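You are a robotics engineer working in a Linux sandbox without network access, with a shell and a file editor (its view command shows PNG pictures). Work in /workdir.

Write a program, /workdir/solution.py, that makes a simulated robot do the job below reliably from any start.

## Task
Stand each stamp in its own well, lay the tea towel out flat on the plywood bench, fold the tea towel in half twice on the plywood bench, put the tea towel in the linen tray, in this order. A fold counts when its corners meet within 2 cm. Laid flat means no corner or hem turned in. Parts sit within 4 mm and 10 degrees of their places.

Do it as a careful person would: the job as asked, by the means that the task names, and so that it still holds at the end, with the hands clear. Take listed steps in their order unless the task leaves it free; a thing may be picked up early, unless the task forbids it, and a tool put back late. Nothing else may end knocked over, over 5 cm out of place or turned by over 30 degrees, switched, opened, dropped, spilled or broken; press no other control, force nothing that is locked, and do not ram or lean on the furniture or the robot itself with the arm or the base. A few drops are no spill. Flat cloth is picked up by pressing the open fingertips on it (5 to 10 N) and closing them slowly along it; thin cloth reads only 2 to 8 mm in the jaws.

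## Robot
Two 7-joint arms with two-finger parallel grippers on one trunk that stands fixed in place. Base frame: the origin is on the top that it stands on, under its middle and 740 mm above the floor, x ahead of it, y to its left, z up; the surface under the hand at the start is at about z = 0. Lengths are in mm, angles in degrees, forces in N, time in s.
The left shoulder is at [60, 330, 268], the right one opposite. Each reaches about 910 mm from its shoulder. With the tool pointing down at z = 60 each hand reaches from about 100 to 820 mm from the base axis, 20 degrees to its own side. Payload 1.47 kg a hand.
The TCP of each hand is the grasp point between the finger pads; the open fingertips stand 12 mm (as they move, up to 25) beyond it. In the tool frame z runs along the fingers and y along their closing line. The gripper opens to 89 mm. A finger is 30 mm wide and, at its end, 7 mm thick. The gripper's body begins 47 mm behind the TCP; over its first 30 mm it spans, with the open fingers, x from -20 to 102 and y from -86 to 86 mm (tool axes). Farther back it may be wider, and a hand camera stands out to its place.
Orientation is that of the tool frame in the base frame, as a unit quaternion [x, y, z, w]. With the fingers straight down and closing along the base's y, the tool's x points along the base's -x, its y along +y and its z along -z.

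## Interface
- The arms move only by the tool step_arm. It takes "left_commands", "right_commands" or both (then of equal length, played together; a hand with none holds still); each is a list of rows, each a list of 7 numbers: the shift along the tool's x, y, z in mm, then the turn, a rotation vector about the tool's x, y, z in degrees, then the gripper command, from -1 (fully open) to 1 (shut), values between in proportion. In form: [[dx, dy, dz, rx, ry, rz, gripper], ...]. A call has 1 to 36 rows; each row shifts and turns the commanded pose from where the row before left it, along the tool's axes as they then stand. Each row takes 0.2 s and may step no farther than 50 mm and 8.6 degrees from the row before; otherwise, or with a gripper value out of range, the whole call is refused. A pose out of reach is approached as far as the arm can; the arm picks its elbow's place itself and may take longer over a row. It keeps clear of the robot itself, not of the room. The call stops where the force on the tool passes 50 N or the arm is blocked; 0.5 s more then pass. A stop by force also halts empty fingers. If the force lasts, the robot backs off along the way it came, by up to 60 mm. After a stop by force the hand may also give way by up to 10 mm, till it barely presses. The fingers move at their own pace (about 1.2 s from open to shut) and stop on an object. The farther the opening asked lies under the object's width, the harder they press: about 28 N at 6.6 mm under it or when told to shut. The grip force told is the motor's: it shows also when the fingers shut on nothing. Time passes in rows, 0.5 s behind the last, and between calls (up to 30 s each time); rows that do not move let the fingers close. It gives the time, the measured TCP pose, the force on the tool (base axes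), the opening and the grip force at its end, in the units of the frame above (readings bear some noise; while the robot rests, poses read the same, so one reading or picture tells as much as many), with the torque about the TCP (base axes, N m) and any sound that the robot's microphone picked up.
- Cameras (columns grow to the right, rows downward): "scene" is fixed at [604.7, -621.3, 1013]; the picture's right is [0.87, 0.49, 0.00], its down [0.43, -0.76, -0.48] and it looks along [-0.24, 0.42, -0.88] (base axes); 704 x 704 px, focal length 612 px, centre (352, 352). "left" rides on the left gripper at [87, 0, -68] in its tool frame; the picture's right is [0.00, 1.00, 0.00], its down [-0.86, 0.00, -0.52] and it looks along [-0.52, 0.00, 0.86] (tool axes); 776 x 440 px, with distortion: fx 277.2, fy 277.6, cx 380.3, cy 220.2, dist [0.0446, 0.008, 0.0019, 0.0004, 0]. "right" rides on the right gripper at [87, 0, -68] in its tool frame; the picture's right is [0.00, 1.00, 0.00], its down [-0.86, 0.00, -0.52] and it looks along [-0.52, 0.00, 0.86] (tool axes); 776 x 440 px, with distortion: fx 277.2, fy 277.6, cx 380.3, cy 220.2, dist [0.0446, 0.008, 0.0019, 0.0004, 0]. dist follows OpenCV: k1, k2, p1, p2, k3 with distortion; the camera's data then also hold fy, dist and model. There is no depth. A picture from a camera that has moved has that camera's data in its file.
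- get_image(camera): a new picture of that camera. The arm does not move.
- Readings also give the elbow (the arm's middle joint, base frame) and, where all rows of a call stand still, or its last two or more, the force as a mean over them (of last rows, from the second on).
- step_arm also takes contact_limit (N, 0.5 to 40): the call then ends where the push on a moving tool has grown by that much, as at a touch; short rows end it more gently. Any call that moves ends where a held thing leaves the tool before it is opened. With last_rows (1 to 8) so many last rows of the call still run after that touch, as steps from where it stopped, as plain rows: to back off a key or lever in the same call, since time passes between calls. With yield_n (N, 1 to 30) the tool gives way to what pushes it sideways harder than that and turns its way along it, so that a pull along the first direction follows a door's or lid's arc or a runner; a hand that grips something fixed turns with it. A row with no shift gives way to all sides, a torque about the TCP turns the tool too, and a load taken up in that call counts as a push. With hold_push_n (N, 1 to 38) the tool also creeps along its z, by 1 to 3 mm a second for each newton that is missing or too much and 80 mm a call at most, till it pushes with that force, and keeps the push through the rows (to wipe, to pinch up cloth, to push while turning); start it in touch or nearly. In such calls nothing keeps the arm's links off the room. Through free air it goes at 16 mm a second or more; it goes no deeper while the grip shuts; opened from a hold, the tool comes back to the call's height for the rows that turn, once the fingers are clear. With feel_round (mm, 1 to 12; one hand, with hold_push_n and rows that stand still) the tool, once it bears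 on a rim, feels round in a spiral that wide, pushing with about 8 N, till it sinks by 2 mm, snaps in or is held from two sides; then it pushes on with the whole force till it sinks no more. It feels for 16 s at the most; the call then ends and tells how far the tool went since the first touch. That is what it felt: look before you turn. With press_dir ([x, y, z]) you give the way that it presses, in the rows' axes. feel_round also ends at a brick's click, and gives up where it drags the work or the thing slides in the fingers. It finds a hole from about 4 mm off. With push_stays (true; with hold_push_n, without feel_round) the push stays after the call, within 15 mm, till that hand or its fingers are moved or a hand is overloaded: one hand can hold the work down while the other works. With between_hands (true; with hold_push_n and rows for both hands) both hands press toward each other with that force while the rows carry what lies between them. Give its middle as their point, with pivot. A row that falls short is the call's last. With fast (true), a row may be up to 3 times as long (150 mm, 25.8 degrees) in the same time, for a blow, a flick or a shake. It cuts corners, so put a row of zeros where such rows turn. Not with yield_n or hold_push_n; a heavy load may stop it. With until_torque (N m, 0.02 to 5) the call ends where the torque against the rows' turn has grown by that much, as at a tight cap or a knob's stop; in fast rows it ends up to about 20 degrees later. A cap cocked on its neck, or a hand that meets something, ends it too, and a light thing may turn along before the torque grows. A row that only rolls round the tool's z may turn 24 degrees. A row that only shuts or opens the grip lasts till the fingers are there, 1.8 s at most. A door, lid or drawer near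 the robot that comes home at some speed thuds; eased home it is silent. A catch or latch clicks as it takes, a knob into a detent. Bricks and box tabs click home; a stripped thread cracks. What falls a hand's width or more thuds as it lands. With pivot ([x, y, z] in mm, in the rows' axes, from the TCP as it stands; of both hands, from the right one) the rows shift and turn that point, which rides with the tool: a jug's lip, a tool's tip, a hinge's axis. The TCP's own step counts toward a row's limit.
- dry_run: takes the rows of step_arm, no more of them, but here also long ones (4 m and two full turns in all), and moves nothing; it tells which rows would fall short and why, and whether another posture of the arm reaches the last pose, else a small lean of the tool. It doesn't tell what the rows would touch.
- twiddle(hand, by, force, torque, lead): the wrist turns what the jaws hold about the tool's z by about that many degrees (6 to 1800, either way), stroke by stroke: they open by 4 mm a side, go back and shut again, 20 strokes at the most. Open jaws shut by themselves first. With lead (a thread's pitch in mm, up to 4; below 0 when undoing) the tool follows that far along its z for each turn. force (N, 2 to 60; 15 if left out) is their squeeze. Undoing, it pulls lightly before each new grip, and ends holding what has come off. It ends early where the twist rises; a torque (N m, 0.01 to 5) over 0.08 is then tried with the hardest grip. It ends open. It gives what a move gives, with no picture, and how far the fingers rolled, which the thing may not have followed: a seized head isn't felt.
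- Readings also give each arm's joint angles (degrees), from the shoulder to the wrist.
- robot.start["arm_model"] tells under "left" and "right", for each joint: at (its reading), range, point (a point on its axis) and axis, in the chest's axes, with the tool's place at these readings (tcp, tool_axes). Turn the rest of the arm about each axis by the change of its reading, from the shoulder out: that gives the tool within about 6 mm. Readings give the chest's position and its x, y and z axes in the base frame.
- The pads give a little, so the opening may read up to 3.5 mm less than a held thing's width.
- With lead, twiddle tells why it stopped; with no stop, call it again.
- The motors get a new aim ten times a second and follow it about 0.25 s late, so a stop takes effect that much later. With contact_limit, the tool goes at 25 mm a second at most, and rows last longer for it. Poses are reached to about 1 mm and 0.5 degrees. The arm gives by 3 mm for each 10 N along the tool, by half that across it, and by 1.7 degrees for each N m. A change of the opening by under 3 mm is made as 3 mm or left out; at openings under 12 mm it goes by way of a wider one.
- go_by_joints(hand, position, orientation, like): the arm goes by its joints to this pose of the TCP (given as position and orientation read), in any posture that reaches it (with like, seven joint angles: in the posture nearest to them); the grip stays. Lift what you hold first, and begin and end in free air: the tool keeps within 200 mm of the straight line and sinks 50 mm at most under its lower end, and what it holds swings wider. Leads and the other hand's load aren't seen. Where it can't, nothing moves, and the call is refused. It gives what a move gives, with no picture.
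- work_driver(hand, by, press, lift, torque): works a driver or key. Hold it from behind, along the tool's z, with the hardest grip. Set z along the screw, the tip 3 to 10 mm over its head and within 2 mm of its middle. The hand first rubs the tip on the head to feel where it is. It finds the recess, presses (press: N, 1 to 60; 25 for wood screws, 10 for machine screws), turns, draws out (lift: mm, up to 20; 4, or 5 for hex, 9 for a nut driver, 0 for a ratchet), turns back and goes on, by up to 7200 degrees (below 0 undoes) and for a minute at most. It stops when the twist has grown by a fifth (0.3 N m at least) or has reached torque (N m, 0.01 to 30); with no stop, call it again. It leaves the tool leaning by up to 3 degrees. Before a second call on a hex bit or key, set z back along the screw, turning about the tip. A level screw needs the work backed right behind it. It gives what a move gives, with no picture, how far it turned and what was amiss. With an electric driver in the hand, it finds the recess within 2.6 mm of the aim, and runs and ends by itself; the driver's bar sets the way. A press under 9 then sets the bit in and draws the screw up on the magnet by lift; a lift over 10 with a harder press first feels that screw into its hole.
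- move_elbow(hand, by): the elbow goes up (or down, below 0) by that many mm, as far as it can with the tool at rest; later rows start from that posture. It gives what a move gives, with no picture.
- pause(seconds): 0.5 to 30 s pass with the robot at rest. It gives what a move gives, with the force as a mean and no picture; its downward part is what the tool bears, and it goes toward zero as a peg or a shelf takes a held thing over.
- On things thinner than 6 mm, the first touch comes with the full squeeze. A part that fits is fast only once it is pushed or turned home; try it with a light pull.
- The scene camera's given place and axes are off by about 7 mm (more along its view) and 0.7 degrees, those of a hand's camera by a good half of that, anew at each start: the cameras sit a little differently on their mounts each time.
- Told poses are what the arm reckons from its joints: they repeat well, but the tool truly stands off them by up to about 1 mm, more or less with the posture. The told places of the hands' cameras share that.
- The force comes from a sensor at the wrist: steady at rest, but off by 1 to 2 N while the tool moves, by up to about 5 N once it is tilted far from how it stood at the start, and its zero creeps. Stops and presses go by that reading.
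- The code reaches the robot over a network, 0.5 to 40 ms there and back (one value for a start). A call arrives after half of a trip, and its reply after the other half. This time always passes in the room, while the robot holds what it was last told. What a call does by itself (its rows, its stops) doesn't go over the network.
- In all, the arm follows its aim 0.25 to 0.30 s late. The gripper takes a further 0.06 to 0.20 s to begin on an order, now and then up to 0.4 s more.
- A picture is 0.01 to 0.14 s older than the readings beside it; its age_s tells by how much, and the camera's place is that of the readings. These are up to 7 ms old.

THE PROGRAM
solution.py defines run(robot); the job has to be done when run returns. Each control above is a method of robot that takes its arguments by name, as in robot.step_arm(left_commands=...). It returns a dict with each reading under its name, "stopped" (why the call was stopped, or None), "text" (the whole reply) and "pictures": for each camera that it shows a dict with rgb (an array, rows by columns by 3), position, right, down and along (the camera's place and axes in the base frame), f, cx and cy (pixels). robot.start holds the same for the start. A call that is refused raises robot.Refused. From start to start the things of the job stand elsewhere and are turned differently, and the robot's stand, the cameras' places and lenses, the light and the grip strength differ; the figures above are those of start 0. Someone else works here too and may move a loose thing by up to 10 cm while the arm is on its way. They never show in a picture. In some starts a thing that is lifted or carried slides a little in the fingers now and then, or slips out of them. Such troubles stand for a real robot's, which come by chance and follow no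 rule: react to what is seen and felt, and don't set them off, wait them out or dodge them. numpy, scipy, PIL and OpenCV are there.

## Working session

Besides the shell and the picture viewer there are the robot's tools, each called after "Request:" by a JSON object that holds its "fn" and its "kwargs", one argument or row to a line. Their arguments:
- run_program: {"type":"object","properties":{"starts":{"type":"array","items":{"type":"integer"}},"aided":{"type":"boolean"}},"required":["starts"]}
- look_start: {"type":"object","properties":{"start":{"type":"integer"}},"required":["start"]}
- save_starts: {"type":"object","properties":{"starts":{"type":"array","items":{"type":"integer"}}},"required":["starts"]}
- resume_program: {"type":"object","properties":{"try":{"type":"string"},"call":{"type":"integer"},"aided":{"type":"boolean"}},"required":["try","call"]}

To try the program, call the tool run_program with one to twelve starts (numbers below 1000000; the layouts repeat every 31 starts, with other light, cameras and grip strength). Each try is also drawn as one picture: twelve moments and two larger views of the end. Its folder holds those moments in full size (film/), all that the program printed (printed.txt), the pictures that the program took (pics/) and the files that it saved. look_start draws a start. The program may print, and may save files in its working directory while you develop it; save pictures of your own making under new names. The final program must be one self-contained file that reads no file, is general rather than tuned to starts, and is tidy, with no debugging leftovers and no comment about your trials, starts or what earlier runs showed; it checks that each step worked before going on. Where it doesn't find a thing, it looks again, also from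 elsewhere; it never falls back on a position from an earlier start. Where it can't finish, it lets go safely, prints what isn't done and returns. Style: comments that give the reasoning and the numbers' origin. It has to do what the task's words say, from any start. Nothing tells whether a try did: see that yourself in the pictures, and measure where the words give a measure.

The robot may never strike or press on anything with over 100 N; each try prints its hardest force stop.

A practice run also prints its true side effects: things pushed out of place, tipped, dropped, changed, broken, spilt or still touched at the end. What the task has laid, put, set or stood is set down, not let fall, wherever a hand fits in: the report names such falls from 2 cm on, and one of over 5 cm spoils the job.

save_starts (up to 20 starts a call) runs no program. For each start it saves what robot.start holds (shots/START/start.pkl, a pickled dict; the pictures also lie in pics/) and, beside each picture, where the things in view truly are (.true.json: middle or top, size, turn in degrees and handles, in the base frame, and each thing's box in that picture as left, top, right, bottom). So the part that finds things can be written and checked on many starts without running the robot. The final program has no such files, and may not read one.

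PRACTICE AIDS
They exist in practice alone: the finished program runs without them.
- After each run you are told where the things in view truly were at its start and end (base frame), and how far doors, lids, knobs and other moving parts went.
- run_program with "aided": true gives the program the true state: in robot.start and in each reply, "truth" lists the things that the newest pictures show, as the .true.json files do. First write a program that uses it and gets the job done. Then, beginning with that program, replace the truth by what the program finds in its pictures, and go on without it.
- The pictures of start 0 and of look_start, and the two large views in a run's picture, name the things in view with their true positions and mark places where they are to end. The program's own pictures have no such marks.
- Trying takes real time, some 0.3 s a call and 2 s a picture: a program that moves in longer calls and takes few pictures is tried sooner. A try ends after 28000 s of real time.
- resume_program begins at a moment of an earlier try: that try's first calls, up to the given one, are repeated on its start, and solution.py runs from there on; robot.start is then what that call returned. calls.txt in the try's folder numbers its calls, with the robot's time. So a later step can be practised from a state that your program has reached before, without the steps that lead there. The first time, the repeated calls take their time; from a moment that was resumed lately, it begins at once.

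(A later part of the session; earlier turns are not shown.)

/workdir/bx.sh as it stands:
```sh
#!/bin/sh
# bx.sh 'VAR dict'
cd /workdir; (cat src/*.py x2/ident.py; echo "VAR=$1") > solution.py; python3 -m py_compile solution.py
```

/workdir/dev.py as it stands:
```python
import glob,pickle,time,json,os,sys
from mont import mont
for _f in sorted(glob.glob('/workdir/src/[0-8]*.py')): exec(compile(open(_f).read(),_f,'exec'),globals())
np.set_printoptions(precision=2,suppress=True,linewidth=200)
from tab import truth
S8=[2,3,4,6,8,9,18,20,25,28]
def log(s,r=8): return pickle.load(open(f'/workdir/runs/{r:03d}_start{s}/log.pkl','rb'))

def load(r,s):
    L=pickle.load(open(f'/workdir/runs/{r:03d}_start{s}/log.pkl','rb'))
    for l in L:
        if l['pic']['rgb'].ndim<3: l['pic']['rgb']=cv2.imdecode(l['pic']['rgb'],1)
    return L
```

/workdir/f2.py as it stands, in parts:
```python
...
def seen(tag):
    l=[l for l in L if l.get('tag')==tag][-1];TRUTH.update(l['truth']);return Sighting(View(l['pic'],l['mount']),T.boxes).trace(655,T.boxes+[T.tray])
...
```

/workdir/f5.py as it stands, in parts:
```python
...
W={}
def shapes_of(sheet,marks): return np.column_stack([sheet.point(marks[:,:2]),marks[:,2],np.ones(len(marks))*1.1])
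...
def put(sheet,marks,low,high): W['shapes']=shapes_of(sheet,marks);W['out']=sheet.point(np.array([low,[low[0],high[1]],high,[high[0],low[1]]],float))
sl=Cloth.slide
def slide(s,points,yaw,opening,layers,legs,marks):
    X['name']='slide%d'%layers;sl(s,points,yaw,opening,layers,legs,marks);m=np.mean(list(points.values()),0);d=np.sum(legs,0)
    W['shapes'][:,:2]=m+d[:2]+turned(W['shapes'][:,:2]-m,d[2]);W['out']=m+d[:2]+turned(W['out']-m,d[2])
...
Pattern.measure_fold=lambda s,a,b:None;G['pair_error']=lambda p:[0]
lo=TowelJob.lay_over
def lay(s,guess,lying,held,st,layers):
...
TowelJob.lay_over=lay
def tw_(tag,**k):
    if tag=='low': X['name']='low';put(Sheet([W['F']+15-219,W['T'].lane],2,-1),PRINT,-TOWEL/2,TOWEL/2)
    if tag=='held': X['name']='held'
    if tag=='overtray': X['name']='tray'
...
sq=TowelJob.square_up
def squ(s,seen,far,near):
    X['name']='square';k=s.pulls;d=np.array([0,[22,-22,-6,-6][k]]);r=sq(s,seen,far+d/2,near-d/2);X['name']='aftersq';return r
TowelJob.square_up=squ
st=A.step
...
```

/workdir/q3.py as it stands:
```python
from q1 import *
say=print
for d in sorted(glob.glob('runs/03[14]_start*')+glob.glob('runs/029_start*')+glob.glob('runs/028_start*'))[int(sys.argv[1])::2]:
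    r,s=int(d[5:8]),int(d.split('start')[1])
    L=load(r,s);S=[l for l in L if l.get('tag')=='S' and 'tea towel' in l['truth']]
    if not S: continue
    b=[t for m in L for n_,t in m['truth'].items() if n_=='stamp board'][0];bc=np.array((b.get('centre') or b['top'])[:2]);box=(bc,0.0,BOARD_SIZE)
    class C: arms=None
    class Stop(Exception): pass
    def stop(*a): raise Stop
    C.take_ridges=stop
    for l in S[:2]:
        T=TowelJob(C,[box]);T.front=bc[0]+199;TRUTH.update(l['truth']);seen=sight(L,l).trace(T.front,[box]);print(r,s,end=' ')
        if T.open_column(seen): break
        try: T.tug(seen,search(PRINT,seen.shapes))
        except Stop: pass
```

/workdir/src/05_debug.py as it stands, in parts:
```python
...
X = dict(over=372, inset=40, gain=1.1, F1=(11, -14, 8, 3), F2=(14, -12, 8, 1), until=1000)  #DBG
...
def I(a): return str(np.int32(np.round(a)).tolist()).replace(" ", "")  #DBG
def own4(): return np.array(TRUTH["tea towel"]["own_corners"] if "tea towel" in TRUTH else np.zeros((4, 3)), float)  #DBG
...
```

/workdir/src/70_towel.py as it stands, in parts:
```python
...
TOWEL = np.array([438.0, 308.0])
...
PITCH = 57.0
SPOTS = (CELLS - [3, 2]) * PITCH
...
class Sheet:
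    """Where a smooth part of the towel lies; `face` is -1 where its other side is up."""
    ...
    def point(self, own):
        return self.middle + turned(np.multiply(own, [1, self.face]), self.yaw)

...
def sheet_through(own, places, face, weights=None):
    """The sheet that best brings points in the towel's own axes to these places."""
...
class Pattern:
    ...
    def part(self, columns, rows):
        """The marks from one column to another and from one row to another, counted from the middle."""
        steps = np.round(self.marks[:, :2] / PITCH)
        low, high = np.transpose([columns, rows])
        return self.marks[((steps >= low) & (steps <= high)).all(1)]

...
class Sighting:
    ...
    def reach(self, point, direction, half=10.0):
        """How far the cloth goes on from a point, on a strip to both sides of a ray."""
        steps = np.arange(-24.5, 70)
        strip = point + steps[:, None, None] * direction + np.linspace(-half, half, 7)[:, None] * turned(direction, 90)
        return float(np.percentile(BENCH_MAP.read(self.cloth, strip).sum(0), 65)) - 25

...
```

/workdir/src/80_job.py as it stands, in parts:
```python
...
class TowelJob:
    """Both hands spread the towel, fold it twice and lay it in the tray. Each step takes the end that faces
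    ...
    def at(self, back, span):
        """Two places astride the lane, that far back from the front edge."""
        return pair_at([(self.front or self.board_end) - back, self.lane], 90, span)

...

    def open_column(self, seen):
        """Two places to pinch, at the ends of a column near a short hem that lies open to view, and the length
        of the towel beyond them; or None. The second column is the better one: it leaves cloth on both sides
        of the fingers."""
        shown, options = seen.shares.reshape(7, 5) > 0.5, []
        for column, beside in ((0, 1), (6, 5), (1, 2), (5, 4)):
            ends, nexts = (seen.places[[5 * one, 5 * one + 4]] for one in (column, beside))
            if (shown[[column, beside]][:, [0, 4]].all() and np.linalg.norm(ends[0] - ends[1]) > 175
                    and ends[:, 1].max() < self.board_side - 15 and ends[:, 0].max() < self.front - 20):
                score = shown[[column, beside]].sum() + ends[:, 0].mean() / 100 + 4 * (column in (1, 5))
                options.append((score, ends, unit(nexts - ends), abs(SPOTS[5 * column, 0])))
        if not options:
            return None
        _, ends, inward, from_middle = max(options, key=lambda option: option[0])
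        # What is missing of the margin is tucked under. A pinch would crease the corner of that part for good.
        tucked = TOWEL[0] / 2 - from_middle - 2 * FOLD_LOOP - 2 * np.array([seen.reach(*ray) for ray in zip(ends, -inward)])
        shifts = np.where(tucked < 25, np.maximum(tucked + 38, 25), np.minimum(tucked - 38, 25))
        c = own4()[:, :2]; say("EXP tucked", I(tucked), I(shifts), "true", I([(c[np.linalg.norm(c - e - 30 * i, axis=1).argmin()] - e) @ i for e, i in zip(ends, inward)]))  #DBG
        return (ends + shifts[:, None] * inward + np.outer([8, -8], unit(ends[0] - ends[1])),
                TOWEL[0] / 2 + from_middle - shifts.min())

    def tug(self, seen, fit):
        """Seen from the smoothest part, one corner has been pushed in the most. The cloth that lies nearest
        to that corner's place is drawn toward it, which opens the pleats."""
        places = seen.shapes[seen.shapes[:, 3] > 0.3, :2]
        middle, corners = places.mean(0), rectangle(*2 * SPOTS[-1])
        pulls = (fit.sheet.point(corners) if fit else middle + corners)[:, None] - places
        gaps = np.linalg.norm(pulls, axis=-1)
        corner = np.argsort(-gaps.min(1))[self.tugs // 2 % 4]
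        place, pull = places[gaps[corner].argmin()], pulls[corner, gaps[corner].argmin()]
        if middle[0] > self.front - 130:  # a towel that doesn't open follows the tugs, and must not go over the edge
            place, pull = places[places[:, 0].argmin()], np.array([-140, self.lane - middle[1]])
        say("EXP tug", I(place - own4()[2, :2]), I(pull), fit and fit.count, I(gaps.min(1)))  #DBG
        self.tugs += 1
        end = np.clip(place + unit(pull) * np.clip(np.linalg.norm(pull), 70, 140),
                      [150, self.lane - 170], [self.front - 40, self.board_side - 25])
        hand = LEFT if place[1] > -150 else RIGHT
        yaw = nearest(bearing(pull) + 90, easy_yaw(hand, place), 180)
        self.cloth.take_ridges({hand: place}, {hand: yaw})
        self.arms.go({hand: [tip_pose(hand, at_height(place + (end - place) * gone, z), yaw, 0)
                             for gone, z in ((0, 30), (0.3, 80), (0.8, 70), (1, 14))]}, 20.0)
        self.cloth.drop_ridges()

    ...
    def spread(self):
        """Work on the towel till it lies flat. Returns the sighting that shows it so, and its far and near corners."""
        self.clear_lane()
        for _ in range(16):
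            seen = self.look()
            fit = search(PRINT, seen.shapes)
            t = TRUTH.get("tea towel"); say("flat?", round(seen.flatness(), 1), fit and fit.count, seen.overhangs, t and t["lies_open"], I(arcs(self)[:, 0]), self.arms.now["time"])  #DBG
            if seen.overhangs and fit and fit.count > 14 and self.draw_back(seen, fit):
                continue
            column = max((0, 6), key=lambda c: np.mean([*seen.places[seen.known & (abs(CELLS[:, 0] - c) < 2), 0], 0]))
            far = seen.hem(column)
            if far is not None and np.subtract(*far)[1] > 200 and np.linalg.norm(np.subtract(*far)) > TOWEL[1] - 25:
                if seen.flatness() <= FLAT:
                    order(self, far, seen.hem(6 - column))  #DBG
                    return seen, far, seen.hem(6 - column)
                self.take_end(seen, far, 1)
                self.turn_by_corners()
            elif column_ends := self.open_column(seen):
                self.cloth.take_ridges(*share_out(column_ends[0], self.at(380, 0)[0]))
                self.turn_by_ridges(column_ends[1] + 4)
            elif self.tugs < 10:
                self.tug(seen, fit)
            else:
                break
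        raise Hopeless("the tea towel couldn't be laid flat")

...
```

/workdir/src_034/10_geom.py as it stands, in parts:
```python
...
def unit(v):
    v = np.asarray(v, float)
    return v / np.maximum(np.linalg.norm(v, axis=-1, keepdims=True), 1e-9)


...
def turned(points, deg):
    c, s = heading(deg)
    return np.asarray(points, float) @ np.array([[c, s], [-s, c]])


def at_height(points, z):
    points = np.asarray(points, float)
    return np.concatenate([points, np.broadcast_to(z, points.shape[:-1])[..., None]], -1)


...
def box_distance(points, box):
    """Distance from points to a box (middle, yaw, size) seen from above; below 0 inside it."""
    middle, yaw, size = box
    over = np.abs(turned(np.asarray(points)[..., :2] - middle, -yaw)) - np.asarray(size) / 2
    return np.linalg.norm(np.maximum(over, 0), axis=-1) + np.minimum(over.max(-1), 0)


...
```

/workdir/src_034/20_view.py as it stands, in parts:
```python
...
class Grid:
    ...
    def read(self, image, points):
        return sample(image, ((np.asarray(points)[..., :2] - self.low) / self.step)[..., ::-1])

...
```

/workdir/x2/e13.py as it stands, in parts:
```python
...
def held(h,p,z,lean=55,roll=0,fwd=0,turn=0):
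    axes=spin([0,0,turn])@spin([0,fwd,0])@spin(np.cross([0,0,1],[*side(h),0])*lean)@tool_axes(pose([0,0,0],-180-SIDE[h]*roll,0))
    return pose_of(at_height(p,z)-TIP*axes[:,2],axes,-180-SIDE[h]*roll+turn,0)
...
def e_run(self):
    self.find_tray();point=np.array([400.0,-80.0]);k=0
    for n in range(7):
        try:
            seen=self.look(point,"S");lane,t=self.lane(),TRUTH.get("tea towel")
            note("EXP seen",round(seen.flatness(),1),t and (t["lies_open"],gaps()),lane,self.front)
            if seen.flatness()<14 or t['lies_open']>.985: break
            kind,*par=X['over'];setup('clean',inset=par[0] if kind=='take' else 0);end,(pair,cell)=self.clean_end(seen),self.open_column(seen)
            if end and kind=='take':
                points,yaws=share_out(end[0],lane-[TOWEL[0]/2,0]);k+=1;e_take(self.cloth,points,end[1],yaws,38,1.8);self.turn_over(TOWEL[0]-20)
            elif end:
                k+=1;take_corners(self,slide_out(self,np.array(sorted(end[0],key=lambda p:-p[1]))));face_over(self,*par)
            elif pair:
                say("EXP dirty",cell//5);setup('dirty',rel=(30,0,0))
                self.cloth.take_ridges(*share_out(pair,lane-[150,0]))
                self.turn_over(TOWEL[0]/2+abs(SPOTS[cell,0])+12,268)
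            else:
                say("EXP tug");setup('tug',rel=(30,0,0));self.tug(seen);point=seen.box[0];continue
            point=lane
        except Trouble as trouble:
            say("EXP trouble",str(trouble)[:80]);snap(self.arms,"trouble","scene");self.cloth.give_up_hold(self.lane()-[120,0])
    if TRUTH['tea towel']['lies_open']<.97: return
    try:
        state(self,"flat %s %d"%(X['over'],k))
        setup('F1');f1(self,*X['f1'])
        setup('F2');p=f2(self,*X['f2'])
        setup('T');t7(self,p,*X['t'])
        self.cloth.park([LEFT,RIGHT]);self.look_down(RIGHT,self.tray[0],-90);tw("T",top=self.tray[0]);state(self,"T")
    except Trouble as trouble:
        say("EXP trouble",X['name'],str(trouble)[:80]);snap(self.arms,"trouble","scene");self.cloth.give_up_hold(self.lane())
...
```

```bash
cd /workdir && python3 - <<'E'
p='src/80_job.py';s=open(p).read()
a=s.index("    def open_column(self, seen):");b=s.index("        self.tugs += 1")
s=s[:a]+'''    def open_column(self, seen):
        """Two places to pinch, at the ends of a column near a short hem that lies open to view, and the length
        of the towel beyond them; or None. The second column is the better one: it leaves cloth on both sides
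        of the fingers."""
        shown, options = seen.shares.reshape(7, 5) > 0.5, []
        for column, beside in ((0, 1), (6, 5), (1, 2), (5, 4)):
            ends, nexts = (seen.places[[5 * one, 5 * one + 4]] for one in (column, beside))
            if (shown[[column, beside]][:, [0, 4]].all() and np.linalg.norm(ends[0] - ends[1]) > 175
                    and ends[:, 1].max() < self.board_side - 15 and ends[:, 0].max() < self.front - 20):
                score = shown[[column, beside]].sum() + ends[:, 0].mean() / 100 + 4 * (column in (1, 5))
                options.append((score, ends, nexts, abs(SPOTS[5 * column, 0])))
        if not options:
            return None
        _, ends, nexts, from_middle = max(options, key=lambda option: option[0])
        along, inward = unit(ends[0] - ends[1]), square_to(ends[0] - ends[1], (nexts - ends).sum(0))
        # What is missing of the margin is tucked under, less 14 mm for the bend. If that part ended on the
        # ridge's crest, its corner would be creased for good; so it has to end in the flank, or well beyond.
        tucked = TOWEL[0] / 2 - from_middle - 14 - 2 * np.array([seen.reach(end, -inward) for end in ends])
        shifts = np.where(tucked < 30, np.maximum(tucked + 26, 8), np.clip(tucked - 50, -10, 8))
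        c = own4()[:, :2]; say("EXP tucked", I(tucked), I(shifts), "true", I([(c[np.linalg.norm(c - e - 30 * inward, axis=1).argmin()] - e) @ inward for e in ends]))  #DBG
        return ends + np.outer(shifts, inward) + np.outer([8, -8], along), TOWEL[0] / 2 + from_middle - shifts.min()

    def tug(self, seen):
        """Open the pleats that cover one end of the best column, by drawing the corner opposite it further away."""
        places, shown = seen.places.reshape(7, 5, 2), seen.shares.reshape(7, 5) > 0.5
        smooth = shown[:, 1:] & shown[:, :-1] & (np.abs(np.linalg.norm(np.diff(places, axis=1), axis=-1) - PITCH) < 8)
        column = np.argmax(smooth.sum(1) + [0, 0.9, 0, -1, 0, 0.9, 0] - 9 * (shown.sum(1) < 2))
        along = unit(np.subtract(*places[column, shown[column]][[-1, 0]]))
        # How far the two outer rows go on from there without a gap.
        onward = shown[column:] if column < 4 else shown[column::-1]
        first, last = np.cumprod(onward[:, [0, 4]], axis=0).sum(0)
        covered = (1 if last <= first else -1) * (-1) ** (self.tugs // 2)
        places = seen.shapes[seen.shapes[:, 3] > 0.3, :2]
        middle = places.mean(0)
        away = square_to(along, middle - seen.places[5 * column + np.flatnonzero(shown[column])].mean(0))
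        place, pull = places[(places @ (away + covered * along)).argmax()], 130 * away
        if middle[0] > self.front - 130:  # a towel that doesn't open follows the tugs, and must not go over the edge
            place, pull = places[places[:, 0].argmin()], np.array([-140, self.lane - middle[1]])
        say("EXP tug", I(place - own4()[2, :2]), I(pull), column, smooth.sum(1), first, last)  #DBG
'''+s[b:]
s=s.replace("self.tug(seen, fit)","self.tug(seen)")
s=s.replace("end = np.clip(place + unit(pull) * np.clip(np.linalg.norm(pull), 70, 140),\n                      [150","end = np.clip(place + pull, [150")
open(p,'w').write(s)
p='src/10_geom.py';s=open(p).read()
s=s.replace('''def at_height(''','''def square_to(line, side):
    """The direction at a right angle to a line, on the side that a vector points to."""
    normal = turned(unit(line), 90)
    return normal if normal @ side > 0 else -normal


def at_height(''')
open(p,'w').write(s)
E
sed -i 's/T.tug(seen,search(PRINT,seen.shapes))/T.tug(seen)/' q3.py; grep -n -A12 "self.tugs += 1" src/80_job.py
(python3 q3.py 0 > /tmp/o1 2>&1 & python3 q3.py 1 > /tmp/o2 2>&1; wait); sort /tmp/o1 /tmp/o2
```

```text
226:        self.tugs += 1
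227-        end = np.clip(place + pull, [150, self.lane - 170], [self.front - 40, self.board_side - 25])
228-        hand = LEFT if place[1] > -150 else RIGHT
229-        yaw = nearest(bearing(pull) + 90, easy_yaw(hand, place), 180)
230-        self.cloth.take_ridges({hand: place}, {hand: yaw})
231-        self.arms.go({hand: [tip_pose(hand, at_height(place + (end - place) * gone, z), yaw, 0)
232-                             for gone, z in ((0, 30), (0.3, 80), (0.8, 70), (1, 14))]}, 20.0)
233-        self.cloth.drop_ridges()
234-
235-    def draw_back(self, seen, fit):
236-        """Pull a smooth towel that sticks out over the front edge back onto the bench, by its near part."""
237-        places = fit.places[(fit.places[:, 0] > 225) & (fit.places[:, 0] < max(fit.places[:, 0].min() + 85, 300))]
238-        if len(places) < 2 or np.ptp(places[:, 1]) < 200:
28 0 EXP tucked [108,9] [8,35] true [60,5]
28 1 EXP tucked [107,11] [8,37] true [60,4]
28 18 EXP tucked [110,9] [8,35] true [58,5]
28 22 EXP tucked [105,9] [8,35] true [60,3]
28 26 EXP tucked [105,8] [8,34] true [66,5]
28 30 EXP tucked [100,8] [8,34] true [70,7]
28 31 EXP tucked [103,8] [8,34] true [60,5]
28 32 EXP tucked [113,11] [8,37] true [57,3]
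28 36 EXP tucked [43,-4] [-7,22] true [50,-7]
28 36 EXP tug [320,445] [-14,129] 1 [0 3 1 0 0 0 1] 2 0
28 49 EXP tucked [109,9] [8,35] true [57,4]
28 5 EXP tucked [48,0] [-2,26] true [55,-2]
28 5 EXP tug [30,35] [-14,129] 1 [0 3 1 0 0 0 1] 2 0
28 57 EXP tucked [106,10] [8,36] true [63,4]
29 0 EXP tucked [109,9] [8,35] true [60,5]
29 1 EXP tucked [110,10] [8,36] true [62,4]
29 12 EXP tucked [107,8] [8,34] true [64,4]
29 2 EXP tucked [35,5] [-10,31] true [53,1]
29 2 EXP tug [18,28] [-31,126] 1 [0 2 1 1 0 0 0] 3 0
29 20 EXP tucked [24,0] [50,26] true [26,3]
29 20 EXP tug [240,484] [1,130] 1 [0 4 3 1 0 0 1] 3 1
29 27 EXP tug [-15,16] [-16,129] 1 [0 4 3 2 1 0 0] 2 1
29 27 EXP tug [21,31] [-20,128] 1 [0 1 1 1 0 0 1] 2 0
29 3 EXP tucked [104,11] [8,37] true [62,6]
29 7 EXP tucked [33,8] [-10,34] true [40,7]
29 7 EXP tug [300,457] [-2,130] 1 [0 3 2 1 0 1 1] 3 0
31 10 EXP tucked [99,4] [8,30] true [55,3]
31 10 EXP tug [66,506] [-13,129] 1 [0 3 1 0 0 2 1] 2 0
31 11 EXP tucked [41,-7] [-9,19] true [48,-8]
31 11 EXP tug [190,461] [1,130] 1 [0 3 1 0 0 1 1] 3 1
31 12 EXP tucked [108,6] [8,32] true [66,2]
31 18 EXP tucked [109,8] [8,34] true [59,4]
31 22 EXP tucked [113,8] [8,34] true [62,4]
31 27 EXP tucked [102,-5] [8,21] true [74,-39]
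31 27 EXP tug [20,30] [-20,128] 1 [0 3 1 0 0 0 1] 3 0
31 3 EXP tucked [108,9] [8,35] true [64,6]
31 4 EXP tug [128,463] [21,128] 1 [0 4 2 0 0 1 1] 2 1
31 4 EXP tug [166,477] [-51,120] 1 [0 3 0 0 0 0 0] 2 0
31 6 EXP tucked [104,9] [8,35] true [64,8]
31 7 EXP tug [197,450] [5,130] 1 [0 4 2 1 0 0 2] 2 1
31 7 EXP tug [202,438] [59,116] 1 [0 3 1 0 0 0 0] 3 0
34 0 EXP tucked [104,9] [8,35] true [62,5]
34 1 EXP tucked [107,9] [8,35] true [63,4]
34 10 EXP tucked [37,-2] [-10,24] true [48,-2]
34 10 EXP tug [307,523] [-14,129] 1 [0 3 1 0 1 2 1] 2 0
34 12 EXP tucked [109,7] [8,33] true [66,3]
34 17 EXP tucked [111,8] [8,34] true [66,6]
34 18 EXP tucked [110,8] [8,34] true [59,4]
34 22 EXP tucked [111,10] [8,36] true [62,3]
34 27 EXP tug [19,29] [-20,129] 1 [0 3 1 0 0 0 1] 3 0
34 27 EXP tug [257,-155] [-3,-130] 6 [0 0 0 2 0 0 2] 0 4
34 3 EXP tucked [106,9] [8,35] true [64,6]
34 4 EXP tug [21,-61] [-55,118] 1 [0 2 1 0 0 0 0] 2 0
34 4 EXP tug [37,28] [21,128] 1 [0 4 2 0 0 2 1] 2 1
34 6 EXP tucked [110,9] [8,35] true [64,8]
34 7 EXP tug [303,452] [5,130] 1 [0 4 2 0 0 1 1] 3 1
34 7 EXP tug [47,-44] [-85,98] 1 [1 1 0 0 0 1 1] 3 0
```

```bash
cd /workdir && python3 - <<'E'
p='src/80_job.py';s=open(p).read()
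s=s.replace("places = seen.shapes[seen.shapes[:, 3] > 0.3, :2]\n        middle","places = seen.shapes[(seen.shapes[:, 3] > 0.3) & (box_distance(seen.shapes[:, :2], seen.box) < 10), :2]\n        middle")
s=s.replace("tucked = TOWEL[0] / 2 - from_middle - 14 -","tucked = TOWEL[0] / 2 - from_middle - 17 -").replace("less 14 mm for the bend","less 17 mm for the bend").replace("np.clip(tucked - 50, -10, 8))","np.clip(tucked - 40, 0, 8))")
open(p,'w').write(s)
E
sed -i "s/for l in S\[:2\]:/for l in S[:1]:/" q3.py
(python3 q3.py 0 > /tmp/o1 2>&1 & python3 q3.py 1 > /tmp/o2 2>&1; wait); sort /tmp/o1 /tmp/o2 | grep tug; python3 v1.py 34:27:0-2 | head; grep -n "def label_shapes" src/70_towel.py
```

```text
28 36 EXP tug [28,34] [-14,129] 1 [0 3 1 0 0 0 1] 2 0
28 5 EXP tug [30,35] [-14,129] 1 [0 3 1 0 0 0 1] 2 0
29 2 EXP tug [18,28] [-31,126] 1 [0 2 1 1 0 0 0] 3 0
29 20 EXP tug [30,30] [1,130] 1 [0 4 3 1 0 0 1] 3 1
29 27 EXP tug [21,31] [-20,128] 1 [0 1 1 1 0 0 1] 2 0
29 7 EXP tug [26,30] [-2,130] 1 [0 3 2 1 0 1 1] 3 0
31 10 EXP tug [25,33] [-13,129] 1 [0 3 1 0 0 2 1] 2 0
31 11 EXP tug [26,28] [1,130] 1 [0 3 1 0 0 1 1] 3 1
31 27 EXP tug [20,30] [-20,128] 1 [0 3 1 0 0 0 1] 3 0
31 4 EXP tug [37,28] [21,128] 1 [0 4 2 0 0 1 1] 2 1
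31 7 EXP tug [26,29] [5,130] 1 [0 4 2 1 0 0 2] 2 1
34 10 EXP tug [24,33] [-14,129] 1 [0 3 1 0 1 2 1] 2 0
34 27 EXP tug [19,29] [-20,129] 1 [0 3 1 0 0 0 1] 3 0
34 4 EXP tug [37,28] [21,128] 1 [0 4 2 0 0 2 1] 2 1
34 7 EXP tug [25,30] [5,130] 1 [0 4 2 0 0 1 1] 3 1
56:def label_shapes(shapes):
```

```bash
cd /workdir && python3 - <<'E'
s=open('f5.py').read()
a=s.index("lo=TowelJob.lay_over");b=s.index("def tw_(")
s=s[:a]+'''lo=TowelJob.fold
def lay(s,layers,lying,held):
    X['name']='lay%d'%layers;P=s.pattern;guess=sheet_through(lying[0],s.at(20,200),-1 if layers==1 else 1);g=Sheet(guess.middle+[5,12],guess.yaw+2,guess.face);top=sheet_through(held[0],g.point(lying[0]),1)
    W['shapes']=np.vstack([shapes_of(g,lying[1]),shapes_of(top,held[1])]);lo(s,layers,lying,held)
    if layers==1: put(top,P.part((1,3),(-2,2)),[0,-154],[219,154])
    else: put(top,P.part((1,3),(-2,-1)),[0,-154],[219,0])
    X['name']='after%d'%layers
TowelJob.fold=lay
'''+s[b:]
a=s.index("def squ(");b=s.index("TowelJob.square_up=squ")
s=s[:a]+'''def squ(s,seen,far,near):
    X['name']='square';d=np.array([0,25]);r=sq(s,seen,far+d/2,near-d/2);X['name']='aftersq';return r
'''+s[b:]
s=s.replace("def slide(s,points,yaw,opening,layers,legs,marks):","def slide(s,points,yaw,opening,layers,legs,marks,force=5):").replace("sl(s,points,yaw,opening,layers,legs,marks);","sl(s,points,yaw,opening,layers,legs,marks,force);")
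open('f5.py','w').write(s)
E
(timeout 500 python3 f5.py 0,6,12,3 > /tmp/o1 2>&1 & timeout 500 python3 f5.py 1,17,18,22 > /tmp/o2 2>&1; wait); cat /tmp/o1 /tmp/o2
```

```text
Traceback (most recent call last):
  File "/workdir/f5.py", line 26, in <module>
    lo=TowelJob.fold
       ^^^^^^^^^^^^^
AttributeError: type object 'TowelJob' has no attribute 'fold'
Traceback (most recent call last):
  File "/workdir/f5.py", line 26, in <module>
    lo=TowelJob.fold
       ^^^^^^^^^^^^^
AttributeError: type object 'TowelJob' has no attribute 'fold'
```

```bash
cd /workdir && cat fake.py | head -20; ./bx.sh "{}"; (timeout 500 python3 f5.py 0,6,12,3 > /tmp/o1 2>&1 & timeout 500 python3 f5.py 1,17,18,22 > /tmp/o2 2>&1; wait); cat /tmp/o1 /tmp/o2
```

```text
# fake.py: run the experiment's later phases against a kinematic dummy, to catch plain errors
import sys,types,numpy as np
src=open('/workdir/solution.py').read();G={};exec(compile(src,'solution.py','exec'),G)
from dev import load,truth
from ik import Arm
globals().update({k:v for k,v in G.items() if k[0]!='_' and k!='load'})
class A(G['Arms']):
    def __init__(s):
        s.poses={h:PARKED[h].copy() for h in PARKED};s.mount={h:np.zeros(6) for h in PARKED};s.now={'stopped':None,'time':0};s.rowsn=0
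        s.robot=types.SimpleNamespace(get_image=lambda camera:LOG.append({}));s.k={h:Arm(h) for h in PARKED}
        for h in PARKED:
            t,R=s.k[h].fk(s.k[h].q)[:2];p0=pose_of(t,R,easy_yaw(h,t)+s.k[h].q[6]*SIDE[h],89)
            for u in np.linspace(0,1,40): p=p0+(PARKED[h]-p0)*u;s.k[h].go(p[:3],tool_axes(p))
    def width(s,h): return 4.0
    def step(s,paths,**o):
        bad={}
        for h,p in paths.items():
            for q in p:
                e=s.k[h].go(q[:3],tool_axes(q));el=s.k[h].elbow
                if h==LEFT and el[1]>385: print('   WALL',X.get('name'),np.int32(q[:6]).tolist(),np.int32(el).tolist()) if '-w' in sys.argv else 0
start 0
   BAD slide1 {'right': ([234, -169, 60, -179, -6, 0], [0, 0], [-6, -41, 51, 166, 42, 57, 6], [-103, -269, 509])}
    None lane -50 shift [0,0] rows 2015.5 elbow x min -90 y max 451 wall 660.0
start 6
    None lane -65 shift [0,0] rows 2207.5 elbow x min -98 y max 464 wall 610.0
start 12
    None lane -65 shift [0,0] rows 2255.0 elbow x min -98 y max 473 wall 610.0
start 3
    None lane -115 shift [0,14] rows 2126.5 elbow x min -50 y max 469 wall 560.0
start 1
    None lane 3 shift [0,0] rows 2043.5 elbow x min -34 y max 429 wall 710.0
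start 17
    None lane -115 shift [0,0] rows 2227.0 elbow x min -39 y max 449 wall 560.0
start 18
   BAD slide1 {'right': ([241, -157, 91, -179, -6, 0], [0, 0], [-4, -41, 45, 161, 36, 62, 10], [-102, -279, 512])}
   BAD lay1 {'left': ([286, 103, 204, -252, 53, 13], [0, 0], [-4, -44, 10, 167, 67, 73, -108], [-109, 306, 511])}
    None lane -39 shift [0,0] rows 2242.0 elbow x min -99 y max 465 wall 710.0
start 22
    None lane -37 shift [0,0] rows 2017.5 elbow x min -36 y max 430 wall 710.0
```

```bash
cd /workdir && ./bx.sh "{s:dict(nostamps=True,until=670,gain=[.8,1.1,1.4][i%3],F2=([8,14,20][i//3%3],-12,8,1)) for i,s in enumerate([4,7,27,2,20,13,14,19,21,24,6,18])}"
```

```text
(no output)
```

Request:
{"fn": "run_program", "kwargs": {
  "starts": [4,7,27,2,20,13,14,19,21,24,6,18],
  "aided": true
}}

```text
start 4: the program ran to its end; ended at 584 s after 277 calls; force stops 0; side effects: none; picture: runs/035_start4/film.png
truly, at the start (base frame, mm): round stamp middle [511.0, 290.0, 35.0], turned -172.0 degrees; square stamp middle [475.0, 225.0, 35.0], turned -134.0 degrees; triangle stamp middle [611.0, 285.0, 35.0], turned 0.0 degrees; hexagon stamp middle [581.0, 165.0, 35.0], turned 90.0 degrees; oblong stamp middle [576.0, 424.0, 9.0], turned 109.0 degrees; oval stamp middle [491.0, 145.0, 35.0], turned 1.0 degrees; diamond stamp middle [581.0, 225.0, 35.0], turned 90.0 degrees; pentagon stamp middle [504.0, 429.0, 11.0], turned -5.0 degrees; tea towel middle [433.0, -143.0, 12.0], its own corners [[590.0, -165.0, 1.0], [557.0, -67.0, 30.0], [296.0, -74.0, 1.0], [307.0, -183.0, 1.0]], 41% lying open; plywood bench top [236.0, -90.0, 0.0], turned 90.0 degrees; linen tray top [439.0, -366.0, 4.0], turned 86.0 degrees; stamp holder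 middle [386.0, 255.0, 18.0], turned 90.0 degrees; stamp board middle [456.0, 255.0, 5.0], turned 90.0 degrees; linen tray middle [439.0, -366.0, 13.0], turned 86.0 degrees
truly, at the end (base frame, mm): round stamp middle [511.0, 290.0, 35.0], turned -172.0 degrees; square stamp middle [475.0, 225.0, 35.0], turned -134.0 degrees; triangle stamp middle [611.0, 285.0, 35.0], turned 0.0 degrees; hexagon stamp middle [581.0, 165.0, 35.0], turned 90.0 degrees; oblong stamp middle [576.0, 424.0, 9.0], turned 109.0 degrees; oval stamp middle [491.0, 145.0, 35.0], turned 1.0 degrees; diamond stamp middle [581.0, 225.0, 35.0], turned 90.0 degrees; pentagon stamp middle [504.0, 429.0, 11.0], turned -5.0 degrees; tea towel middle [446.0, -377.0, 11.0], its own corners [[545.0, -447.0, 13.0], [537.0, -459.0, 9.0], [557.0, -446.0, 10.0], [543.0, -447.0, 5.0]], 25% lying open; plywood bench top [236.0, -90.0, 0.0], turned 90.0 degrees; linen tray top [440.0, -366.0, 4.0], turned 86.0 degrees; stamp holder middle [386.0, 255.0, 18.0], turned 90.0 degrees; stamp board middle [456.0, 255.0, 5.0], turned 90.0 degrees; linen tray middle [440.0, -366.0, 13.0], turned 86.0 degrees
flat? inf 6 False 0.41 [-66,-98,-360,-348] 71.1
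EXP tug [37,28] [21,128] 1 [0 4 2 0 0 1 1] 2 1
flat? inf 15 False 0.6 [-64,-86,-332,-354] 94.5
EXP tucked [22,-10] [48,16] true [32,-17]
flat? inf 25 False 0.71 [-250,-70,-48,-242] 140.5
EXP hang slant 16.5  
flat? inf 32 True 0.93 [20,-402,-350,18] 215.0
flat? 7.0 35 False 1.0 [-20,-458,-460,-24] 241.5
EXP slant 21.4 true 21.3 [438,435,310,302] [[-1,2],[-1,1],[0,-1],[0,3]] 241.5
EXP slant 0.0 true -4.5 [429,433,314,305] [[-1,6],[-4,0],[-2,-1],[1,-1]] 266.8
EXP hang slant 2.5  
EXP apex 10 [[-23,167],[-21,-141]] true [[-2,0],[-3,1]]
EXP lay 11 over -11 [-18,-3] (5, '[-13,7]') 324.9
EXP F1 left [0,5,2] right [11,2,2]
EXP F1seen [337,219] fold [3,-3] true-est [[0,2],[1,-3]] [6,-11,-1] [5,2,-2]
EXP hang slant -3.3 [2,-18,1] [46,6,6]
EXP apex 6 [[-25,113],[-15,-100]] true [[-3,3],[0,-14]]
EXP lay 8 over -3 [5,-11] (3, '[-4,-11]') 432.0
EXP F2 D [-2,17,4] A [4,8,5] B [13,-5,3] MAX 26
EXP F2seen [224,160] [15, 17, 10, 26, 11, 14] true-est [[6,5],[-8,-1],[16,10],[-1,11]] 5
EXP T D [14,2,5] A [2,0,8] B [-5,-12,4] MAX 23
EXP in tray 6 [-26.8 -24.7 -30.1 -34.2]
Done.

start 7: the program ran to its end; ended at 649 s after 299 calls; force stops 0; side effects: none; picture: runs/035_start7/film.png
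truly, at the start (base frame, mm): round stamp middle [562.0, 399.0, 13.0], turned 62.0 degrees; square stamp middle [515.0, 110.0, 35.0], turned -85.0 degrees; triangle stamp middle [576.0, 235.0, 35.0], turned 90.0 degrees; hexagon stamp middle [581.0, 115.0, 35.0], turned 90.0 degrees; oblong stamp middle [525.0, 234.0, 35.0], turned -130.0 degrees; oval stamp middle [511.0, 57.0, 26.0], turned 104.0 degrees; diamond stamp middle [581.0, 175.0, 35.0], turned 90.0 degrees; pentagon stamp middle [509.0, 297.0, 35.0], turned 90.0 degrees; tea towel middle [373.0, -159.0, 12.0], its own corners [[527.0, -160.0, 1.0], [484.0, -75.0, 29.0], [223.0, -107.0, 1.0], [256.0, -214.0, 1.0]], 41% lying open; plywood bench top [236.0, -140.0, 0.0], turned 90.0 degrees; linen tray top [483.0, -491.0, 4.0], turned 95.0 degrees; stamp holder middle [386.0, 205.0, 18.0], turned 90.0 degrees; stamp board middle [456.0, 205.0, 5.0], turned 90.0 degrees; linen tray middle [483.0, -491.0, 13.0], turned 95.0 degrees
truly, at the end (base frame, mm): round stamp middle [562.0, 399.0, 13.0], turned 62.0 degrees; square stamp middle [515.0, 110.0, 35.0], turned -85.0 degrees; triangle stamp middle [576.0, 235.0, 35.0], turned 90.0 degrees; hexagon stamp middle [581.0, 115.0, 35.0], turned 90.0 degrees; oblong stamp middle [525.0, 234.0, 35.0], turned -130.0 degrees; oval stamp middle [509.0, 61.0, 26.0], turned 95.0 degrees; diamond stamp middle [581.0, 175.0, 35.0], turned 90.0 degrees; pentagon stamp middle [509.0, 297.0, 35.0], turned 90.0 degrees; tea towel middle [485.0, -473.0, 10.0], its own corners [[604.0, -537.0, 5.0], [588.0, -546.0, 7.0], [581.0, -541.0, 9.0], [579.0, -541.0, 10.0]], 28% lying open; plywood bench top [236.0, -140.0, 0.0], turned 90.0 degrees; linen tray top [482.0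, -478.0, 4.0], turned 95.0 degrees; stamp holder middle [386.0, 205.0, 18.0], turned 90.0 degrees; stamp board middle [456.0, 205.0, 5.0], turned 90.0 degrees; linen tray middle [482.0, -478.0, 13.0], turned 95.0 degrees
flat? inf 7 False 0.41 [-128,-172,-432,-400] 52.9
EXP tug [26,29] [4,130] 1 [0 4 2 0 0 0 2] 2 1
flat? inf 14 False 0.59 [-130,-164,-428,-406] 77.2
EXP tucked [24,-10] [50,16] true [37,-10]
TROUBLE 0 the fingers didn't get hold of the tea towel 96.6
flat? inf 12 False 0.61 [-128,-164,-430,-408] 122.4
EXP tucked [17,-11] [43,15] true [32,-11]
flat? inf 14 False 0.71 [-222,-70,-48,-238] 176.2
EXP hang slant 17.7  
flat? 29.0 35 True 0.98 [18,-420,-416,15] 247.1
flat? 5.3 35 False 0.99 [-24,-460,-458,-22] 275.1
EXP slant 24.4 true 22.0 [436,437,310,301] [[-4,-2],[-2,0],[1,-1],[0,1]] 275.1
EXP slant -6.2 true -14.0 [420,433,312,306] [[-7,-2],[1,-4],[2,4],[-2,1]] 301.3
EXP hang slant 8.8  
EXP apex 10 [[-20,134],[-24,-173]] true [[-3,4],[1,1]]
EXP lay 11 over -13 [-3,-21] (5, '[-14,-9]') 359.4
EXP F1 left [14,-8,3] right [-5,-7,0]
EXP F1seen [325,222] fold [9,3] true-est [[42,13],[-5,1]] [-8,-10,-5] [-6,5,0]
EXP hang slant -4.8 [9,-11,-4] [1,9,-1]
EXP apex 6 [[-16,122],[-10,-97]] true [[-5,22],[3,5]]
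EXP lay 8 over -28 [-32,-24] (3, '[-28,5]') 471.0
EXP F2 D [8,-17,2] A [3,-30,4] B [-3,-23,4] MAX 30
EXP F2seen [230,163] [18, 8, 30, 11, 23, 14] true-est [[18,-9],[0,-13],[-4,-2],[-12,-6]] 5
EXP T D [-16,-8,2] A [-25,-2,5] B [-22,-2,4] MAX 25
EXP in tray 6 [-22.4 -13.3 -21.8 -38.8]
Done.

start 27: the program ran to its end; ended at 673 s after 314 calls; force stops 0; side effects: stamp square on the floor; picture: runs/035_start27/film.png
truly, at the start (base frame, mm): round stamp middle [581.0, 445.0, 35.0], turned 90.0 degrees; square stamp middle [577.0, 169.0, 12.0], turned -127.0 degrees; triangle stamp middle [592.0, 385.0, 35.0], turned 65.0 degrees; hexagon stamp middle [510.0, 201.0, 26.0], turned -179.0 degrees; oblong stamp middle [511.0, 390.0, 35.0], turned 90.0 degrees; oval stamp middle [484.0, 256.0, 35.0], turned -58.0 degrees; diamond stamp middle [594.0, 334.0, 35.0], turned -98.0 degrees; pentagon stamp middle [590.0, 497.0, 26.0], turned 59.0 degrees; tea towel middle [408.0, -16.0, 12.0], its own corners [[551.0, 20.0, 1.0], [501.0, 96.0, 37.0], [252.0, 16.0, 1.0], [299.0, -91.0, 1.0]], 40% lying open; plywood bench top [236.0, 10.0, 0.0], turned 90.0 degrees; linen tray top [445.0, -329.0, 4.0], turned 66.0 degrees; stamp holder middle [386.0, 355.0, 18.0], turned 90.0 degrees; stamp board middle [456.0, 355.0, 5.0], turned 90.0 degrees; linen tray middle [445.0, -329.0, 13.0], turned 66.0 degrees
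truly, at the end (base frame, mm): round stamp middle [581.0, 445.0, 35.0], turned 90.0 degrees; square stamp middle [577.0, 91.0, -728.0], turned -96.0 degrees; triangle stamp middle [592.0, 385.0, 35.0], turned 65.0 degrees; hexagon stamp middle [506.0, 210.0, 26.0], turned 173.0 degrees; oblong stamp middle [511.0, 390.0, 35.0], turned 90.0 degrees; oval stamp middle [484.0, 256.0, 35.0], turned -58.0 degrees; diamond stamp middle [594.0, 334.0, 35.0], turned -98.0 degrees; pentagon stamp middle [590.0, 497.0, 26.0], turned 59.0 degrees; tea towel middle [324.0, -56.0, 6.0], its own corners [[311.0, 101.0, 7.0], [323.0, 96.0, 4.0], [404.0, 13.0, 4.0], [368.0, -6.0, 5.0]], 29% lying open; plywood bench top [236.0, 10.0, 0.0], turned 90.0 degrees; linen tray top [445.0, -329.0, 4.0], turned 66.0 degrees; linen tray middle [445.0, -329.0, 13.0], turned 66.0 degrees
flat? inf 6 False 0.4 [-103,-153,-402,-355] 53.5
EXP tug [20,29] [-19,129] 1 [0 3 1 0 0 0 1] 3 0
flat? inf 15 False 0.61 [-103,-161,-424,-358] 80.7
EXP tucked [24,-10] [50,16] true [48,-18]
TROUBLE 0 the fingers didn't get hold of the tea towel 101.6
flat? inf 16 False 0.61 [-101,-161,-428,-359] 127.2
EXP tucked [23,-11] [49,15] true [47,-15]
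TROUBLE 0 the fingers didn't get hold of the tea towel 147.6
flat? inf 16 False 0.62 [-102,-161,-429,-359] 172.7
EXP tucked [21,-10] [47,16] true [46,-15]
flat? inf 15 False 0.69 [-218,-72,-54,-236] 226.3
EXP hang slant 16.5  
flat? 68.1 35 True 1.0 [28,-411,-422,14] 300.2
flat? 5.2 35 False 1.0 [-14,-455,-465,-29] 326.3
EXP slant 21.2 true 17.3 [441,436,306,307] [[-2,0],[1,0],[2,1],[1,4]] 326.3
EXP slant -12.5 true -19.6 [420,429,308,303] [[-4,-1],[1,-5],[5,3],[-1,6]] 352.9
EXP hang slant 8.6  
EXP apex 10 [[-11,124],[-29,-185]] true [[-1,5],[2,7]]
EXP lay 11 over -14 [-3,-24] (5, '[-16,-9]') 414.9
EXP F1 left [7,-6,1] right [-7,-7,0]
EXP F1seen [326,224] fold [6,7] true-est [[39,15],[-1,1]] [-5,-7,0] [-8,6,1]
EXP hang slant -1.4 [9,-13,-1] [0,12,0]
EXP apex 6 [[-8,116],[-12,-105]] true [[-6,19],[0,4]]
EXP lay 8 over -21 [-31,-12] (3, '[-18,1]') 527.1
EXP F2 D [6,-15,-3] A [5,-33,0] B [2,-21,-1] MAX 33
TROUBLE 2 the tea towel doesn't lie folded 546.9
flat? inf None True 0.27 [-12,-6,-10,-8] 565.8
EXP tug [-145,-41] [-140,-20] 4 [0 0 0 0 1 0 0] 0 0
flat? inf 4 False 0.26 [-190,-182,-192,-188] 586.0
EXP tug [-82,-80] [-38,124] 4 [0 0 0 0 1 0 0] 0 0
flat? inf None False 0.23 [-216,-206,-220,-256] 615.6
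EXP tug [-43,-172] [-7,-130] 1 [0 0 0 0 0 0 0] 0 1
flat? inf 7 False 0.29 [-243,-231,-179,-222] 640.1
EXP tug [-131,-106] [-38,-124] 0 [2 1 0 0 0 0 0] 0 2
flat? inf 4 False 0.29 [-343,-331,-250,-286] 670.0
EXP tug [-161,-37] [-4,130] 1 [1 1 1 0 0 0 0] 0 3
TIMEOUT

start 2: the program ran to its end; ended at 654 s after 311 calls; force stops 0; side effects: none; picture: runs/035_start2/film.png
truly, at the start (base frame, mm): round stamp middle [452.0, 418.0, 35.0], turned 136.0 degrees; square stamp middle [492.0, 161.0, 26.0], turned 165.0 degrees; triangle stamp middle [551.0, 374.0, 35.0], turned 43.0 degrees; hexagon stamp middle [541.0, 145.0, 26.0], turned -82.0 degrees; oblong stamp middle [519.0, 451.0, 30.0], turned -179.0 degrees; oval stamp middle [517.0, 235.0, 35.0], turned -99.0 degrees; diamond stamp middle [531.0, 275.0, 35.0], turned 90.0 degrees; pentagon stamp middle [434.0, 342.0, 35.0], turned -168.0 degrees; tea towel middle [335.0, -72.0, 12.0], its own corners [[482.0, -33.0, 2.0], [425.0, 42.0, 38.0], [177.0, -36.0, 1.0], [229.0, -141.0, 1.0]], 40% lying open; linen tray top [420.0, -326.0, 4.0], turned 81.0 degrees; stamp holder middle [336.0, 305.0, 18.0], turned 90.0 degrees; stamp board middle [406.0, 305.0, 5.0], turned 90.0 degrees; linen tray middle [420.0, -326.0, 13.0], turned 81.0 degrees
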